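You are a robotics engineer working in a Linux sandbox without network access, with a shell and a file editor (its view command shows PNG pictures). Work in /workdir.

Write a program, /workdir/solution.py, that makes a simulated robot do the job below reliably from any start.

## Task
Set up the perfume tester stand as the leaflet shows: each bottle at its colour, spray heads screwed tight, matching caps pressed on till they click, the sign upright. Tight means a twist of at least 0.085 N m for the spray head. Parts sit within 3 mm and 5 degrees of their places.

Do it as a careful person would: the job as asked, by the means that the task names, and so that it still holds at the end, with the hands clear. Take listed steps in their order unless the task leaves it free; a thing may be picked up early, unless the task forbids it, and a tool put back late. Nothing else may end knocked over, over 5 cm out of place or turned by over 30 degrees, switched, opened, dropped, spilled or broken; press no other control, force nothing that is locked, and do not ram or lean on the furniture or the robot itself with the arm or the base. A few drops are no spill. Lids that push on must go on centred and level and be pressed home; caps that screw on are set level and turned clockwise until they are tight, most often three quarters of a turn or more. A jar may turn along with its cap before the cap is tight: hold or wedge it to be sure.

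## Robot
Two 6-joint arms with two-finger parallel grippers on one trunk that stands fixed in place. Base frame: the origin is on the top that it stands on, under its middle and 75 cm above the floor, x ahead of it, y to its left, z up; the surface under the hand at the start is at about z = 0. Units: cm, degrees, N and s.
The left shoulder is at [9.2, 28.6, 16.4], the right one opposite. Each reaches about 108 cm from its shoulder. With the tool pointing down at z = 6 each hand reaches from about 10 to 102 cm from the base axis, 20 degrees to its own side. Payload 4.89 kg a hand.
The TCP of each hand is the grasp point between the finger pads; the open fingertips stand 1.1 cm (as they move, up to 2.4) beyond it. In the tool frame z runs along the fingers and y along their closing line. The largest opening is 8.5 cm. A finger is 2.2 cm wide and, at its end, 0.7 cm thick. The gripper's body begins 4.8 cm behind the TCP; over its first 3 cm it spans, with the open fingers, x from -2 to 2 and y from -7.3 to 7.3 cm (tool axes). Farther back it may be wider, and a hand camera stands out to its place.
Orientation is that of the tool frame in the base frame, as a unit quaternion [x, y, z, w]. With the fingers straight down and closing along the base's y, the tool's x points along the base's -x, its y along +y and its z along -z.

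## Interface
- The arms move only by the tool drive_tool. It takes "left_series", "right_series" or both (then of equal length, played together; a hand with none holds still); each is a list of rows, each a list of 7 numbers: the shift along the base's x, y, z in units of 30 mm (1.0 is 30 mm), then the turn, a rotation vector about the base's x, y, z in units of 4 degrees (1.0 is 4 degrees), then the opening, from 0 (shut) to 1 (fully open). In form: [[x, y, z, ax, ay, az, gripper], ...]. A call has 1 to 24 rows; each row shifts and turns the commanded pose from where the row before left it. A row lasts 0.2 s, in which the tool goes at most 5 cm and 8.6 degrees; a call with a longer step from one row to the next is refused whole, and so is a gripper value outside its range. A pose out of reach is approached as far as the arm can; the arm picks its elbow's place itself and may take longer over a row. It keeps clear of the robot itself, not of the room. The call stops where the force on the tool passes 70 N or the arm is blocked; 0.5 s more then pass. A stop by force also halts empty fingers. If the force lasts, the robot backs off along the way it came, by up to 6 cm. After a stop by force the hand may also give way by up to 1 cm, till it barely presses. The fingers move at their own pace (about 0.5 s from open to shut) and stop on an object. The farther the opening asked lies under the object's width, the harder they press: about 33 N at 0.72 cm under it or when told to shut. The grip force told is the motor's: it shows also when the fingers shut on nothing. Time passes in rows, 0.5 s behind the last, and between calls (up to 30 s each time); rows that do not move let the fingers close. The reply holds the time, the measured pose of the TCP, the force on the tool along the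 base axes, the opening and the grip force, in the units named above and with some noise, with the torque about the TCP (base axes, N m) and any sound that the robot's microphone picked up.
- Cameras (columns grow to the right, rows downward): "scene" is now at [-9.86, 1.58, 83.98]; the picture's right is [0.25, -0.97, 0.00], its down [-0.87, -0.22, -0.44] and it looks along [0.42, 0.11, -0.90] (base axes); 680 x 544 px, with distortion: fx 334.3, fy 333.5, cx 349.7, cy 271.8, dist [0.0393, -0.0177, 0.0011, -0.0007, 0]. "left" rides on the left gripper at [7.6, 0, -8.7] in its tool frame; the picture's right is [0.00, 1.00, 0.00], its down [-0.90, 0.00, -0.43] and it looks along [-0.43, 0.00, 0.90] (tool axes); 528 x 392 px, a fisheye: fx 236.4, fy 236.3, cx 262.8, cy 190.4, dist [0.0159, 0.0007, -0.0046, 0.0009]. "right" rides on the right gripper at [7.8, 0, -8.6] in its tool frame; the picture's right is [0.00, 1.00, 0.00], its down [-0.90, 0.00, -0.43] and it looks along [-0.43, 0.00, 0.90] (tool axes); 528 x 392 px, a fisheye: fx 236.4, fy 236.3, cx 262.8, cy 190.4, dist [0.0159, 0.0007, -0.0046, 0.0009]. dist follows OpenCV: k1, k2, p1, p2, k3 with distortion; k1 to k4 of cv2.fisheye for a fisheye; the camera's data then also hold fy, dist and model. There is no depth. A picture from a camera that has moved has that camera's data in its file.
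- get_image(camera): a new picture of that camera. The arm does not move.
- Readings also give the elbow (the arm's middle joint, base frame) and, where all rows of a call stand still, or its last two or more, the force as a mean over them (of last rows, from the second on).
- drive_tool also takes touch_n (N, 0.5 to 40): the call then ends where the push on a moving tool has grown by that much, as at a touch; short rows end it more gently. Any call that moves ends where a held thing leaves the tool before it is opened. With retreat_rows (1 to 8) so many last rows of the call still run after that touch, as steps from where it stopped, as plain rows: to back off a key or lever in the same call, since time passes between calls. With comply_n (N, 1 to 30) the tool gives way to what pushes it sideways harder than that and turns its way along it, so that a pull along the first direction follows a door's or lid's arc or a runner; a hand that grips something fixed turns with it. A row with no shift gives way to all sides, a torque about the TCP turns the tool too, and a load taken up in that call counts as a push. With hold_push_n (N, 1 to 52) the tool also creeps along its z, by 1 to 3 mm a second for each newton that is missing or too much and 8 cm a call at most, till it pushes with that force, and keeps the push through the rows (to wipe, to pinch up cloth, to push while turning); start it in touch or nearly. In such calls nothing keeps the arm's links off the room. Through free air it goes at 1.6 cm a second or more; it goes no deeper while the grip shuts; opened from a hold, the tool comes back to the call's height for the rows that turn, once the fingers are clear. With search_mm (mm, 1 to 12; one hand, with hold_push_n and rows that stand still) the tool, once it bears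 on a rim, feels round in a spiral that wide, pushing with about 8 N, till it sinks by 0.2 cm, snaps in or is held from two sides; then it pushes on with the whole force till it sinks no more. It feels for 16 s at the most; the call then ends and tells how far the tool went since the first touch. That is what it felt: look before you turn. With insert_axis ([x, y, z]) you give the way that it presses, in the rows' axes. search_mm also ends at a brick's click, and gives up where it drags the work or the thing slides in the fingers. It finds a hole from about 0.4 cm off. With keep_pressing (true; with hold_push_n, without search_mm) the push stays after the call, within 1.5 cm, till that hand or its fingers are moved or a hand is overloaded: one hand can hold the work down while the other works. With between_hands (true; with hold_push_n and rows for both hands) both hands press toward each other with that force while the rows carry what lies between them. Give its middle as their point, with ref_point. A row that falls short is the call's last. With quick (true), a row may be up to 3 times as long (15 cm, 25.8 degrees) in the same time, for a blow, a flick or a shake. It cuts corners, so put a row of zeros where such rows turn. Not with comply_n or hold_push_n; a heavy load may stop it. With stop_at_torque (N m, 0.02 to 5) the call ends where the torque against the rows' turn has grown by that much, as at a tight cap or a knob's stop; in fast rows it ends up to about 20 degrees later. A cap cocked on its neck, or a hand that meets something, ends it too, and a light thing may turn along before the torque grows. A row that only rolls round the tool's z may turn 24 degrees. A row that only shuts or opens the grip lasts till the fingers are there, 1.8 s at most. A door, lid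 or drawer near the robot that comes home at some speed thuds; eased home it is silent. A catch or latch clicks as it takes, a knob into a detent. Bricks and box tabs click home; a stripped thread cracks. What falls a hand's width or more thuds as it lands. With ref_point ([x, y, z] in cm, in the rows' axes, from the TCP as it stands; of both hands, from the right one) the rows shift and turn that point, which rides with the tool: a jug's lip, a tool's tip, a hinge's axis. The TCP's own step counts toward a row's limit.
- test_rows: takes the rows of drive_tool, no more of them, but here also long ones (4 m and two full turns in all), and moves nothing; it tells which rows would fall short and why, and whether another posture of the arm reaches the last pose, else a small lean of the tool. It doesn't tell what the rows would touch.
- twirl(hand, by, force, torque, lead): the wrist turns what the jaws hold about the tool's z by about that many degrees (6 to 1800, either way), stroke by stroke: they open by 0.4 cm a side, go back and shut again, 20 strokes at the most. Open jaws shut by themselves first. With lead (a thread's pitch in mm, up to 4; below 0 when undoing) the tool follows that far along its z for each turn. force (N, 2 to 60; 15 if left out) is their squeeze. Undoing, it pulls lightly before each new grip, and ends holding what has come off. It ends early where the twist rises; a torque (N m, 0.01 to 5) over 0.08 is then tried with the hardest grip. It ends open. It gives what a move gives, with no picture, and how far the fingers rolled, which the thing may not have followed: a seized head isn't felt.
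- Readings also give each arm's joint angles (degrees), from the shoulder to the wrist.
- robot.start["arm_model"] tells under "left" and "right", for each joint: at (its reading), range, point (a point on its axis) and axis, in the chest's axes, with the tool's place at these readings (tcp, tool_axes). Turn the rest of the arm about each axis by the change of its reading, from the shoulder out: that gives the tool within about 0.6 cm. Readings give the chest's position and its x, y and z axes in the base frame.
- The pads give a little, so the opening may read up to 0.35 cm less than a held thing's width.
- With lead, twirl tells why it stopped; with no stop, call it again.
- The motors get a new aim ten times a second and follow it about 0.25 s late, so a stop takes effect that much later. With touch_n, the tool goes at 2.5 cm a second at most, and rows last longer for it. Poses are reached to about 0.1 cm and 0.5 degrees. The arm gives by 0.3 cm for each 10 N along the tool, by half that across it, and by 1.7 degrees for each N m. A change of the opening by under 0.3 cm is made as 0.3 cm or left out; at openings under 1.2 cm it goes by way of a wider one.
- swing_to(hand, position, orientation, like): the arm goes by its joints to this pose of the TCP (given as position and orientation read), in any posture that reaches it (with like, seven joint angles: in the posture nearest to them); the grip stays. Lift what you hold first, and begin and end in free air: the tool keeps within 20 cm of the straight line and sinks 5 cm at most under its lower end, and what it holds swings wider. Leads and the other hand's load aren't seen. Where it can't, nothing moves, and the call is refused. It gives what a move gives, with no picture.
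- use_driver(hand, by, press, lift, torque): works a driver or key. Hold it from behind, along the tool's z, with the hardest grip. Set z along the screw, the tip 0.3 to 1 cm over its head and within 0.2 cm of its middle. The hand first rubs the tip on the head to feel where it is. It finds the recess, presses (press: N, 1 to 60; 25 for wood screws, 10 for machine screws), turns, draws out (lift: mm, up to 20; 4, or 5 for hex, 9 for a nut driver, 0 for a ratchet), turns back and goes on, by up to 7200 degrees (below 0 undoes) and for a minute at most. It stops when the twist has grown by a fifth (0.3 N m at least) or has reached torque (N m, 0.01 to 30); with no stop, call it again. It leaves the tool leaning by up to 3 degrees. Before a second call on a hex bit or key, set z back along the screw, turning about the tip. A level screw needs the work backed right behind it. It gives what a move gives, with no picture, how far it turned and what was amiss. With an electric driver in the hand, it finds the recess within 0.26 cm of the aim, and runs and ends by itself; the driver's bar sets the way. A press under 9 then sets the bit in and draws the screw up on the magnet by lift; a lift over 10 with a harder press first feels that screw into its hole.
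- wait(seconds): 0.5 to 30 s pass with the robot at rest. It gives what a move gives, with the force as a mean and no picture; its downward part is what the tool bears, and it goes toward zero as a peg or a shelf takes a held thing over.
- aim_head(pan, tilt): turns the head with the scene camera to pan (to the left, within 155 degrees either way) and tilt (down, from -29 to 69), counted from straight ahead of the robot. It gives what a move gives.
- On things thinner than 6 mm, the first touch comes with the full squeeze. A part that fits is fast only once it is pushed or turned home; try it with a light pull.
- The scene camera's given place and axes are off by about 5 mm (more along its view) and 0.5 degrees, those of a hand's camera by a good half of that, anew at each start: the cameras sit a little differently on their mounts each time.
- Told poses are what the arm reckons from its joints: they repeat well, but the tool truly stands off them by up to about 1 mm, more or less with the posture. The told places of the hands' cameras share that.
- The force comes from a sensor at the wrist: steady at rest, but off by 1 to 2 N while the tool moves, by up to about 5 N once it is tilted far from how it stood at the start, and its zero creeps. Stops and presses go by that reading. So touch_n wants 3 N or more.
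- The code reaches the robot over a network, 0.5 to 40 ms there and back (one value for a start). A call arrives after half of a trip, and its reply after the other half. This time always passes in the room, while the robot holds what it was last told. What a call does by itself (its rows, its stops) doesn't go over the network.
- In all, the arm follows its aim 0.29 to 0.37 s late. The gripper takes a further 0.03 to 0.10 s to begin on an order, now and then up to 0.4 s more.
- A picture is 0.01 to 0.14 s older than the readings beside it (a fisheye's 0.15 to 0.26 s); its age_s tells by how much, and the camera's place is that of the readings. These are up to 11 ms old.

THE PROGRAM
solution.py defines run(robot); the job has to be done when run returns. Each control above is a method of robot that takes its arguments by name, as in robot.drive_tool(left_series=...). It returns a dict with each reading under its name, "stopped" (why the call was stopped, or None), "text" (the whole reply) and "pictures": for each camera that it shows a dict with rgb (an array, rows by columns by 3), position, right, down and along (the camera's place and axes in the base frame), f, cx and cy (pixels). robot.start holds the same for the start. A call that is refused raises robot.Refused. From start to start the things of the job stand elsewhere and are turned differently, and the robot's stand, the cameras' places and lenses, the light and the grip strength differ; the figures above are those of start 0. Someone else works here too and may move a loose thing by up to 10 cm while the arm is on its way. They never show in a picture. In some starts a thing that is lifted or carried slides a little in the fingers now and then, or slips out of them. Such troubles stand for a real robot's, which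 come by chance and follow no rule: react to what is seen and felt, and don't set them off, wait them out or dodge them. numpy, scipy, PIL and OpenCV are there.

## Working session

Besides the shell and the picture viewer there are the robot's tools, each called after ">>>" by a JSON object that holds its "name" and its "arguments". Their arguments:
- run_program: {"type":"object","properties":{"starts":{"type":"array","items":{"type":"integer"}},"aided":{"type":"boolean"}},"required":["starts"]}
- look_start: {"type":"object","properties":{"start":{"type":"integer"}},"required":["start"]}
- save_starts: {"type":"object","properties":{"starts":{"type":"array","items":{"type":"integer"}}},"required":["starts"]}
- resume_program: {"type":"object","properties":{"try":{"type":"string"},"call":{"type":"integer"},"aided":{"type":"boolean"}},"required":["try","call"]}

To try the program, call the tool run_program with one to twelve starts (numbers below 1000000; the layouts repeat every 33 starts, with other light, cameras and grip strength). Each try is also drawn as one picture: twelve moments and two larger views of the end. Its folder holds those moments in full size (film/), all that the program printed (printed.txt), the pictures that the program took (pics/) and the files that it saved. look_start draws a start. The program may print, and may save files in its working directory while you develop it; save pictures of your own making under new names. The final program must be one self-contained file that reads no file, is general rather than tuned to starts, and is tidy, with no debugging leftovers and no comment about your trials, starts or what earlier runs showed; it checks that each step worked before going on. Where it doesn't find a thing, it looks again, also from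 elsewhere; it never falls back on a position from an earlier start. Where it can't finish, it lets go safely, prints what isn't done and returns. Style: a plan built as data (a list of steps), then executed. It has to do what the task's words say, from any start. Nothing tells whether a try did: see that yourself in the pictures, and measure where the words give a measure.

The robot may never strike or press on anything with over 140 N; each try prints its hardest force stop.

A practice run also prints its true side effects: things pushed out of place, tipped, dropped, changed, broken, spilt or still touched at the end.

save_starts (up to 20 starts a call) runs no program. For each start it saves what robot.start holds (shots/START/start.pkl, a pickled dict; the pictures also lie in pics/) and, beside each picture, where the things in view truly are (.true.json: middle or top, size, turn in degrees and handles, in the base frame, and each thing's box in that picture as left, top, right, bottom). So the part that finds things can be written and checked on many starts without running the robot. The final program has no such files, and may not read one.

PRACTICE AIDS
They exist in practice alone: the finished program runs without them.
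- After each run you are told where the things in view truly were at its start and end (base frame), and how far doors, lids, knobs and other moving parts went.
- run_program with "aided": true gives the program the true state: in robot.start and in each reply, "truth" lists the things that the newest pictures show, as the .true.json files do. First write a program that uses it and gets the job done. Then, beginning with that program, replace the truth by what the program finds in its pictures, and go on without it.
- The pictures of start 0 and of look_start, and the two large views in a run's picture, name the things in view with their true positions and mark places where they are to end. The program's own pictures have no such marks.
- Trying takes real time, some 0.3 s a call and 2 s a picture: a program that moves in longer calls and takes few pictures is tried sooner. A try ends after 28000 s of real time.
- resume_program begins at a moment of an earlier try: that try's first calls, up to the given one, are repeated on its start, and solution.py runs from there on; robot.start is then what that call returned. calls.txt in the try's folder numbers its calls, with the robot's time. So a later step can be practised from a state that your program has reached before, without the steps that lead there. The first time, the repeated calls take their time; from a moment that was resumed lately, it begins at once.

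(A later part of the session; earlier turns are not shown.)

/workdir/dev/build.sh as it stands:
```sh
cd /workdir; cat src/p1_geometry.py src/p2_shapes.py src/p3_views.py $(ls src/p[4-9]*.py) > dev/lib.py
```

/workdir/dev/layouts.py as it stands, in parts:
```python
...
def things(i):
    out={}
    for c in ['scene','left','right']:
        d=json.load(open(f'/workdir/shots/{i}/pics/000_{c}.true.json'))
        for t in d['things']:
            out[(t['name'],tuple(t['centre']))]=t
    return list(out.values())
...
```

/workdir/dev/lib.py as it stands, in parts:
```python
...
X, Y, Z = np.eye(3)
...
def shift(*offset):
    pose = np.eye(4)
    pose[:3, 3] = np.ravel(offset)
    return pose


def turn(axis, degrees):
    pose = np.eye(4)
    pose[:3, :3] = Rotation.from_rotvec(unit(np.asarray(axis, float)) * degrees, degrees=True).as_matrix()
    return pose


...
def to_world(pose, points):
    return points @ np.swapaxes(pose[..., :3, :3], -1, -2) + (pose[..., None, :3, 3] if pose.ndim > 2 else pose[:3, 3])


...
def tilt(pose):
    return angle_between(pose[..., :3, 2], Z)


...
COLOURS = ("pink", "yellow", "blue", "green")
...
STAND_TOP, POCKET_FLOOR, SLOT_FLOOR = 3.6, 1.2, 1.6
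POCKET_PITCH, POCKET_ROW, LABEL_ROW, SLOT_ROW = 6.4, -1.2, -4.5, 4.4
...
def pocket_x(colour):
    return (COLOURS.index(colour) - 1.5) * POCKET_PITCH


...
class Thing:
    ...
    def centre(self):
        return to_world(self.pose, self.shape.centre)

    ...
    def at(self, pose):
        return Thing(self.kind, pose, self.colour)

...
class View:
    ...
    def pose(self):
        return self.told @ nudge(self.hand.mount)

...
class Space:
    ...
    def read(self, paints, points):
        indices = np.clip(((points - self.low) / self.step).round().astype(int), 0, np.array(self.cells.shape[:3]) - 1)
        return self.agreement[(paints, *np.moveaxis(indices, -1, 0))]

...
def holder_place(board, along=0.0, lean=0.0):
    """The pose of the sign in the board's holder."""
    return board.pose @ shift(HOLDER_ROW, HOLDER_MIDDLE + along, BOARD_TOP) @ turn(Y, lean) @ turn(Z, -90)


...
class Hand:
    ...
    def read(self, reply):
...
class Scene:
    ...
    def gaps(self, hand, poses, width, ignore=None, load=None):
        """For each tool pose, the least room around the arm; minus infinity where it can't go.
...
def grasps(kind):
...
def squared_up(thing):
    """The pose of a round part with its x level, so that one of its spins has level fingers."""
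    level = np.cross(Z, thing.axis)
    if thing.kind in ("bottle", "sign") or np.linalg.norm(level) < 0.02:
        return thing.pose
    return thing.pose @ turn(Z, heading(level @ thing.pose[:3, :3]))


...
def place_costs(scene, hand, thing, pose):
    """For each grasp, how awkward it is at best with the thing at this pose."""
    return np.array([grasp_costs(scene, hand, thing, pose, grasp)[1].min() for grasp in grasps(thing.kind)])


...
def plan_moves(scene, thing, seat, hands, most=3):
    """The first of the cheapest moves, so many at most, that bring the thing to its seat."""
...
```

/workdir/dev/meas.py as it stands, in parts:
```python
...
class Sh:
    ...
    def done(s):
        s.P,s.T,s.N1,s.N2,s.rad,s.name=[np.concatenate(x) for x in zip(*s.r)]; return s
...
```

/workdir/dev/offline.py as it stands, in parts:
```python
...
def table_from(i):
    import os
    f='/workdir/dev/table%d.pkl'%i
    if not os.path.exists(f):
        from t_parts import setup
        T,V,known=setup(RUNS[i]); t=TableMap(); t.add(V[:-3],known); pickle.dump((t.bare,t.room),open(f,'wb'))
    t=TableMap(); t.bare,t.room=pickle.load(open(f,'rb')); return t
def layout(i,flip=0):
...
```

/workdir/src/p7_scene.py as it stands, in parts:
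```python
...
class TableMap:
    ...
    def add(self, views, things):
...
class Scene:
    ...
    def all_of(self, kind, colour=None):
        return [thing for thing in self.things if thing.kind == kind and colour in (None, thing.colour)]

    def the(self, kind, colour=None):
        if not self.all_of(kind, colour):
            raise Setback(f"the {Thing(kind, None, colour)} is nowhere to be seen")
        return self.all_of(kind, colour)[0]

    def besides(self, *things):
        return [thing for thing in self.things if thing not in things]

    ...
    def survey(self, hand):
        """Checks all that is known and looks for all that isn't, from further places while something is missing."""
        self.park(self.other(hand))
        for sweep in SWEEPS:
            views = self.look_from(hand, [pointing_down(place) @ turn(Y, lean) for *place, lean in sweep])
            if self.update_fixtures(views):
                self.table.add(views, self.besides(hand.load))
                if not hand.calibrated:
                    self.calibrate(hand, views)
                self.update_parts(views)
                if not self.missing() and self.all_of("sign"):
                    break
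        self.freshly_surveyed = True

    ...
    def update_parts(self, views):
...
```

View /workdir/view/a.png

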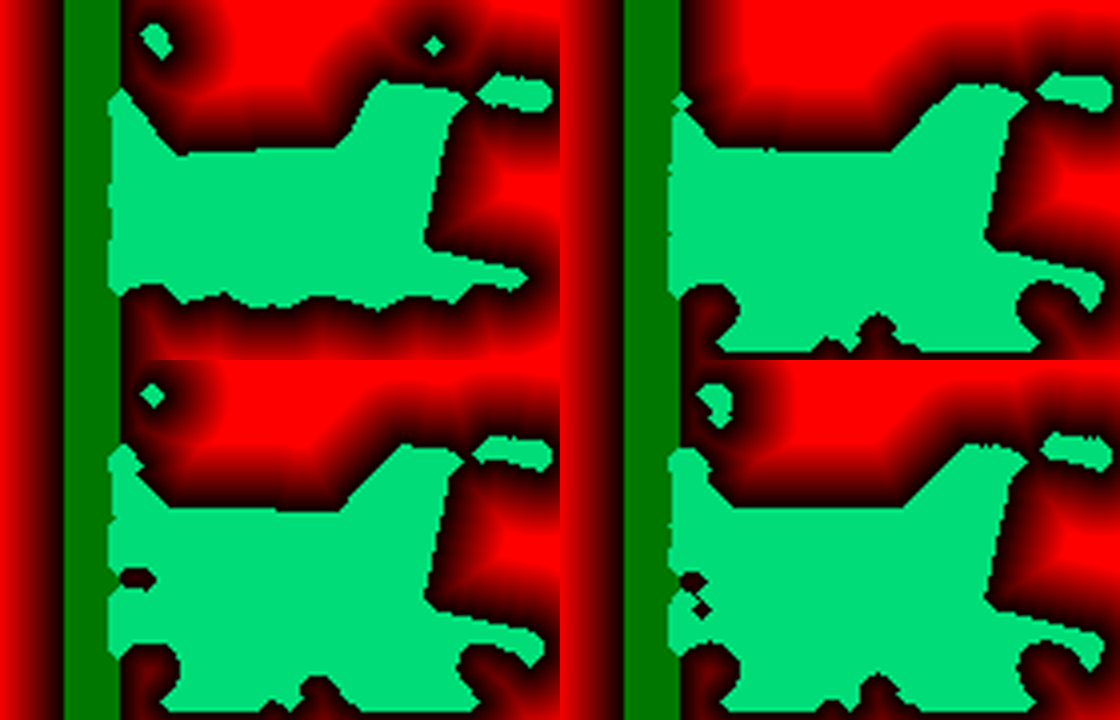

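```bash
cd /workdir && python - <<'EOF'
p='/workdir/src/p7_scene.py'; s=open(p).read()
s=s.replace("""                self.update_parts(views)
""","""                self.update_parts(views)
                self.table.add(views, self.besides(hand.load))
""")
open(p,'w').write(s)
EOF
sh dev/build.sh; cat > dev/t_plan.py <<'EOF'
from offline import *
Zs={'bottle':1.2,'head':3.4,'cap':7.43}
def seat(s,k,c): return s.the('stand').pose@(shift(pocket_x(c),POCKET_ROW,Zs[k]) if k!='sign' else shift(0,SLOT_ROW,SLOT_FLOOR))
def sim(i,flip):
    s=layout(i,flip); s.table=table_from(4); out=''; L,R=s.hands['left'],s.hands['right']; done=[]
    for k,c in [(k,c) for k in('bottle','head','cap') for c in COLOURS]+[('sign',None)]:
        cands=[t for t in s.all_of(k,None if k=='head' else c) if t not in done]; G=seat(s,k,c)
        if k=='head': cands=[min(cands,key=lambda t:min(place_costs(s,L,t,squared_up(t))+[g.cost for g in grasps(k)]))]
        t=cands[0]; txt=''
        for n in range(4):
            m=plan_moves(s,t,G,[L])
            if m.cost>5:
                m2=plan_moves(s,t,G,[L,R]); m=m2
            if m.cost==np.inf: txt+='X(%.0f,%.0f|%.0f)'%(*to_world(t.pose,Z*6*(k=='head'))[:2],tilt(t.pose)); break
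            g=grasps(k)[(place_costs(s,m.hand,t,squared_up(t))+m.onward).argmin()]
            if n or m.cost>1.8 or not m.last: txt+='%s%s%.1f'%('R' if m.hand is R else '','e' if 2.9<g.width<3.1 else '/%d:'%g.lean,m.cost)+('' if m.last else '>(%.0f,%.0f|%.0f)'%(*t.at(m.destination).centre[:2],tilt(m.destination)))
            t.pose=m.destination
            if m.last: break
        t.pose=G@shift(0,0,-0.6*(k=='head')); done.append(t)
        if txt: out+=' %s%s[%s]'%(k[0].upper(),(c or ' ')[0],txt)
    return out
if __name__=='__main__':
    for a in sys.argv[1:]:
        t0=time.time(); i,f=map(int,a.split(',')); print(a,sim(i,f),'%.0fs'%(time.time()-t0),flush=True)
EOF
export OMP_NUM_THREADS=1 OPENBLAS_NUM_THREADS=1; (timeout 550 python dev/t_plan.py 0,0 1,0 9,0 > /tmp/a.txt 2>&1 & timeout 550 python dev/t_plan.py 2,0 11,1 16,0 > /tmp/b.txt 2>&1; wait; cat /tmp/a.txt /tmp/b.txt)
```

```text
0,0  Hb[/60:1.9] Hg[e3.5>(16,-1|90)/60:1.9] 33s
1,0  By[/105:4.3>(14,-5|90)/45:2.8>(14,-27|0)/0:1.0] Hg[e4.7>(46,-19|90)/60:1.9] Cy[/90:4.0>(14,4|90)/30:2.8>(14,-27|0)/0:1.0] 41s
9,0  Hy[e3.5>(15,0|90)/60:1.9] Hb[X(38,34|89)] Hg[X(38,28|89)] 30s
2,0  By[X(27,41|90)] Bg[X(31,31|0)] Hy[/90:3.1>(14,-14|90)/60:1.9] Hb[e3.6>(14,-14|90)/60:1.9] Hg[e4.0>(14,-14|90)/60:1.9] Cb[/45:2.8>(46,-21|0)/0:1.0] 74s
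11,1  Hy[/60:1.8] Hb[X(38,26|89)] Hg[X(37,19|89)] 13s
16,0  Hb[e6.1>(14,-17|90)/60:1.9] Hg[X(37,37|89)] 62s
```

```bash
cd /workdir && cat > /tmp/d.py <<'EOF'
import sys; sys.path.insert(0,'/workdir/dev')
from offline import *
def best(s,t):
    L=s.hands['left']; P=squared_up(t); b=(-9,)
    sp=np.array([turn(Z,a) for a in np.arange(0,360,2.5)])
    for g in grasps('head'):
        if not 2.9<g.width<3.1: continue
        T=P@sp@g.pose; T=T[(180-tilt(T))<30]
        G=np.min([s.gaps(L,shift(Z*h)@T,w,t) for h,w in((0,g.opening),(0,g.width),(2,g.opening),(5,g.opening))],axis=0)
        b=max(b,(G.max(),180-tilt(T[G.argmax()])))
    return '%.2f@%.0f'%b
for i in range(33):
  for f in (0,1):
    s=layout(i,f); s.table=table_from(4); s.things=[t for t in s.things if t.kind!='bottle']; sg=s.the('sign'); B=s.the('board')
    for t in s.all_of('head'):
        c=to_world(t.pose,Z*6)
        if tilt(t.pose)>45 and c[0]>36 and 20<c[1]<42:
            keep=s.things; s.things=[o for o in keep if o.kind!='head' or o is t]
            sg.pose=holder_place(B,0,-4); a=best(s,t)
            if float(a.split('@')[0])<0.15:
                sg.pose=holder_place(B,0,4); b=best(s,t); s.things.remove(sg); print(i,f,c.round(1),a,b,best(s,t),end=' ; ')
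            s.things=keep
EOF
timeout 570 python /tmp/d.py
```

```text
4 1 [39.2 38.8  1.2] 0.11@28 0.11@28 0.11@28 ; 4 1 [37.2 23.3  2. ] -0.18@8 0.10@1 0.32@25 ; 9 0 [37.7 33.7  2. ] 0.03@13 0.03@13 0.62@23 ; 9 0 [38.3 27.6  2. ] -0.26@13 0.03@18 0.53@10 ; 11 0 [37.3 30.2  2. ] -0.36@8 -0.26@10 0.45@23 ; 11 0 [38.4 22.9  2. ] -0.21@25 0.29@1 0.38@1 ; 11 1 [37.7 25.8  2. ] -0.05@13 -0.05@13 0.56@1 ; 14 0 [37.4 34.7  2. ] 0.02@10 -0.05@13 0.68@15 ; 14 0 [39.1 21.1  2. ] 0.08@18 0.11@13 0.22@3 ; 15 1 [36.8 22.   2. ] -0.27@1 -0.21@8 -0.05@23 ; 16 0 [37.4 36.6  2. ] 0.02@10 0.24@13 0.73@10 ; 16 1 [37.6 32.2  2. ] -0.35@10 -0.05@13 0.68@3 ; 16 1 [38.9 24.1  2. ] -0.27@15 0.08@23 0.20@13 ; 17 1 [37.1 38.4  1.2] -0.21@8 0.48@1 0.57@3 ; 18 0 [37.7 30.4  2. ] -0.32@10 0.05@13 0.69@3 ; 18 1 [37.7 34.8  2. ] 0.05@13 0.05@13 0.69@3 ; 18 1 [37.4 22.6  2. ] 0.11@8 0.57@1 0.68@15 ; 19 0 [37.1 39.6  1.4] -0.33@19 -0.33@19 -0.33@19 ; 20 0 [36.9 38.3  2. ] -0.19@5 0.04@3 0.31@25 ; 20 1 [36.4 24.3  2. ] -0.64@3 -0.67@8 -0.23@28 ; 21 0 [37.5 28.5  2. ] -0.49@10 -0.09@13 0.75@10 ; 21 1 [38.7 32.7  2. ] 0.07@15 0.02@18 0.52@5 ; 25 1 [38.  25.4  2. ] 0.14@13 0.01@15 0.60@8 ; 27 0 [37.9 36.2  2. ] 0.12@13 0.06@15 0.72@5 ; 27 1 [38.1 31.8  2. ] -0.05@13 0.06@15 0.62@23 ; 31 0 [37.5 23.4  2. ] -0.08@10 0.03@3 0.67@20 ; 31 1 [38.3 27.8  2. ] -0.01@15 -0.01@15 0.59@8 ; Traceback (most recent call last):
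  File "/tmp/d.py", line 19, in <module>
    sg.pose=holder_place(B,0,-4); a=best(s,t)
                                    ~~~~^^^^^
  File "/tmp/d.py", line 10, in best
    b=max(b,(G.max(),180-tilt(T[G.argmax()])))
             ~~~~~^^
    return umr_maximum(a, axis, None, out, keepdims, initial, where)
ValueError: zero-size array to reduction operation maximum which has no identity
```

```bash
cd /workdir && grep -h -o "search_mm[^)]*)" -r dev/*.py runs/00*/*.py 2>/dev/null | sort | uniq -c | head; ls runs/005_start0 runs/007_start0; grep -h -E "search|twirl|felt" runs/00[3-8]_start0/printed.txt | cut -c1-420 | head -12
```

```text
      3 search_mm=3)
      2 search_mm=4)
runs/005_start0:
calls.txt
film
film.png
log.pkl
pics
printed.txt
solution.py

runs/007_start0:
calls.txt
film
film.png
log.pkl
pics
printed.txt
solution.py
search t 35.1 [24.32, -16.59, 7.62] [-89.2  -0.7   0.2] F [0.0, -0.1, 1.5] T [0.05, 0.09, 0.0] w 3.61 32.4 stopped in row 3 (left hand): it sank and bears again, or is held from two sides; the commanded pose is now the measured one ['the left tool went since the first touch: [-0.26, -0.21, -2.42]', 'stopped in row 3 (left hand): it sank and bears again, or is held from two sides; the commanded pose is now the measure
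search t 87.6 [24.26, -16.42, 10.68] [-89.5  -0.2   0.4] F [0.6, 0.0, 5.8] T [0.15, 0.12, 0.01] w 2.32 33.2 None ['the left tool went since the first touch: [-0.17, 0.07, -0.11]'] ['the left tool went since the first touch']
twirl t 115.3 [24.27, -16.4, 10.53] [-89.6  -0.2   0.3] F [0.6, -0.6, -0.6] T [0.09, 0.08, 0.0] w 3.57 0.0 None ['fingers rolled: 360.0', 'strokes: 4'] ['fingers rolled', 'strokes']
twirl t 151.2 [24.3, -16.46, 10.27] [-86.6  -0.1   0.4] F [0.7, -0.7, -0.1] T [0.1, 0.11, 0.0] w 3.57 0.0 the twist at the wrist rose to the torque asked for ['fingers rolled: 316.0', 'strokes: 5', 'stopped: the twist at the wrist rose to the torque asked for'] ['fingers rolled', 'strokes']
search t 221.9 [27.46, -22.1, 17.23] [ 1.5  0.1 -1. ] F [2.2, 0.0, 4.2] T [0.25, -0.31, -0.13] w 0.53 30.4 None ['the left tool went since the first touch: [-0.31, -0.19, -0.8]'] ['the left tool went since the first touch']
```

```bash
cd /workdir && grep -h -E "search_mm|twirl" runs/00[3-6]_start0/solution.py | cut -c1-250; sed -n '/^def go/,$p' runs/007_start0/solution.py | cut -c1-200 | head -32; cut -c1-150 runs/007_start0/printed.txt | tail -14
```

```text
    b.hold(h,3,hold_push_n=10,search_mm=4); S('search'); b.snap(h,names=['blue ocean','tester stand'])
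    b.hold(h,3,hold_push_n=5,search_mm=3); S('search'); b.snap(h,names=['spray head'])
        b.last=robot.twirl(hand=h,by=360,force=15,torque=0.11,lead=2.5); S('twirl'); b.grip[h]=b.last[h+'_width']/8.5;b.snap(h,names=['spray head','tester stand'])
    b.hold(h,3,hold_push_n=10,search_mm=4); S('search'); b.snap(h,names=['sign','tester stand'])
        b.hold(h,3,hold_push_n=4,search_mm=3); S('search'); b.snap(h,names=['sign'])
def go(robot):
    global b
    b=Bot(robot); h='left'; S=lambda t:b.show(h,t); S('start'); b.grip[h]=0.5
    yaw=-179.4
    pk=A([24.32,-16.48,0]); R=down(yaw+90)
    tg=A([22.9,26.6,0])
    for k in range(3):
        b.move(h,tg+[0,0,18],down(-90),0.55); b.move(h,tg+[0,0,10.5],down(-90),still=2); S('pre'); r=b.snap(h,names=['cap'])
        t=[t for t in r['truth'] if t['name']=='pink tester cap'][0]; n=A(t['centre'])*[1,1,0]
        if np.linalg.norm(n-tg)<0.5: break
        tg=n
    b.move(h,n+[0.05,-0.05,5.2],down(-90),touch_n=5); S('down'); b.hold(h,1,0.0); S('shut')
    b.move(h,n+[0,0,18],down(-90),still=2); S('lift'); b.snap(h,names=['pink tester cap'])
    b.move(h,pk+[0,0,18],R); b.move(h,pk+[0,0,15.5],R,still=2); S('over'); b.snap(h)
    b.move(h,pk+[0.2,0,11],R,step=0.3,touch_n=4); S('touch'); b.snap(h,names=['pink tester cap'])
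    for f in (6,12,20,30,45):
        b.hold(h,5,hold_push_n=f); S('push%d'%f); b.snap(h,names=['pink tester cap'])
        print(b.last['text'][-300:].replace('\n',' | '))
    b.move(h,b.pose(h)[0]+[0,0,0.5],step=0.1,touch_n=3); S('pull'); b.hold(h,3); S('rest')
    b.hold(h,1,0.6); b.move(h,pk+[0,0,20],R,still=2); b.snap(h,names=['pink tester cap'])
    b.move(h,[30,20,30],down(0))
    for pan,t in ((-90,45),(-130,50),(-50,35),(70,40),(0,30)):
        robot.aim_head(pan=pan,tilt=t); b.snap('scene')
   truth 5 pink tester cap [22.9, 26.6, 2.7] 102.0 0 [0.8, 4.6]
int angles: [-28.1, -24.6, 0.0, 110.1, 85.5, 90.1, -28.1] | right_elbow: [-9.29, -33.1, 55.01] | left joints allow a turn about the tool's z of: [140.
push20 t 175.1 [24.47, -16.47, 12.79] [-89.4  -0.1   0.1] F [-0.9, 4.2, 21.7] T [0.26, 0.27, -0.08] w 0.0 22.6 [] wall 30 []
   truth 6 pink tester cap [22.9, 26.6, 2.7] 102.0 0 [0.8, 4.6]
int angles: [-28.1, -24.6, 0.0, 110.1, 85.5, 90.1, -28.1] | right_elbow: [-9.29, -33.1, 55.01] | left joints allow a turn about the tool's z of: [140.
push30 t 176.8 [24.46, -16.48, 12.78] [-89.4  -0.2  -0. ] F [-1.9, 5.7, 30.1] T [0.35, 0.24, -0.12] w 0.0 21.9 [] wall 34 []
   truth 7 pink tester cap [22.9, 26.6, 2.7] 102.0 0 [0.8, 4.6]
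int angles: [-28.1, -24.6, 0.0, 110.1, 85.5, 90.1, -28.1] | right_elbow: [-9.29, -33.1, 55.01] | left joints allow a turn about the tool's z of: [140.
push45 t 178.5 [24.45, -16.49, 12.77] [-89.5  -0.4  -0.2] F [-1.5, 8.0, 43.1] T [0.4, 0.26, -0.17] w 0.0 22.9 [] wall 37 []
   truth 8 pink tester cap [22.9, 26.6, 2.7] 102.0 0 [0.8, 4.6]
int angles: [-28.1, -24.6, 0.0, 110.1, 85.5, 90.1, -28.1] | right_elbow: [-9.29, -33.1, 55.01] | left joints allow a turn about the tool's z of: [140.
pull t 179.5 [24.44, -16.46, 12.82] [-89.6  -0.2  -0.1] F [0.4, 0.2, 1.9] T [0.08, 0.14, 0.02] w 0.0 24.6 ['stopped in row 2 (left hand): the force on
rest t 180.8 [24.44, -16.47, 12.81] [-89.1   0.2   0. ] F [0.9, -0.6, 0.0] T [0.08, 0.13, 0.02] w 0.0 24.5 [] wall 42 []
   truth 9 pink tester cap [22.9, 26.6, 2.7] 102.0 0 [0.8, 4.6]
```

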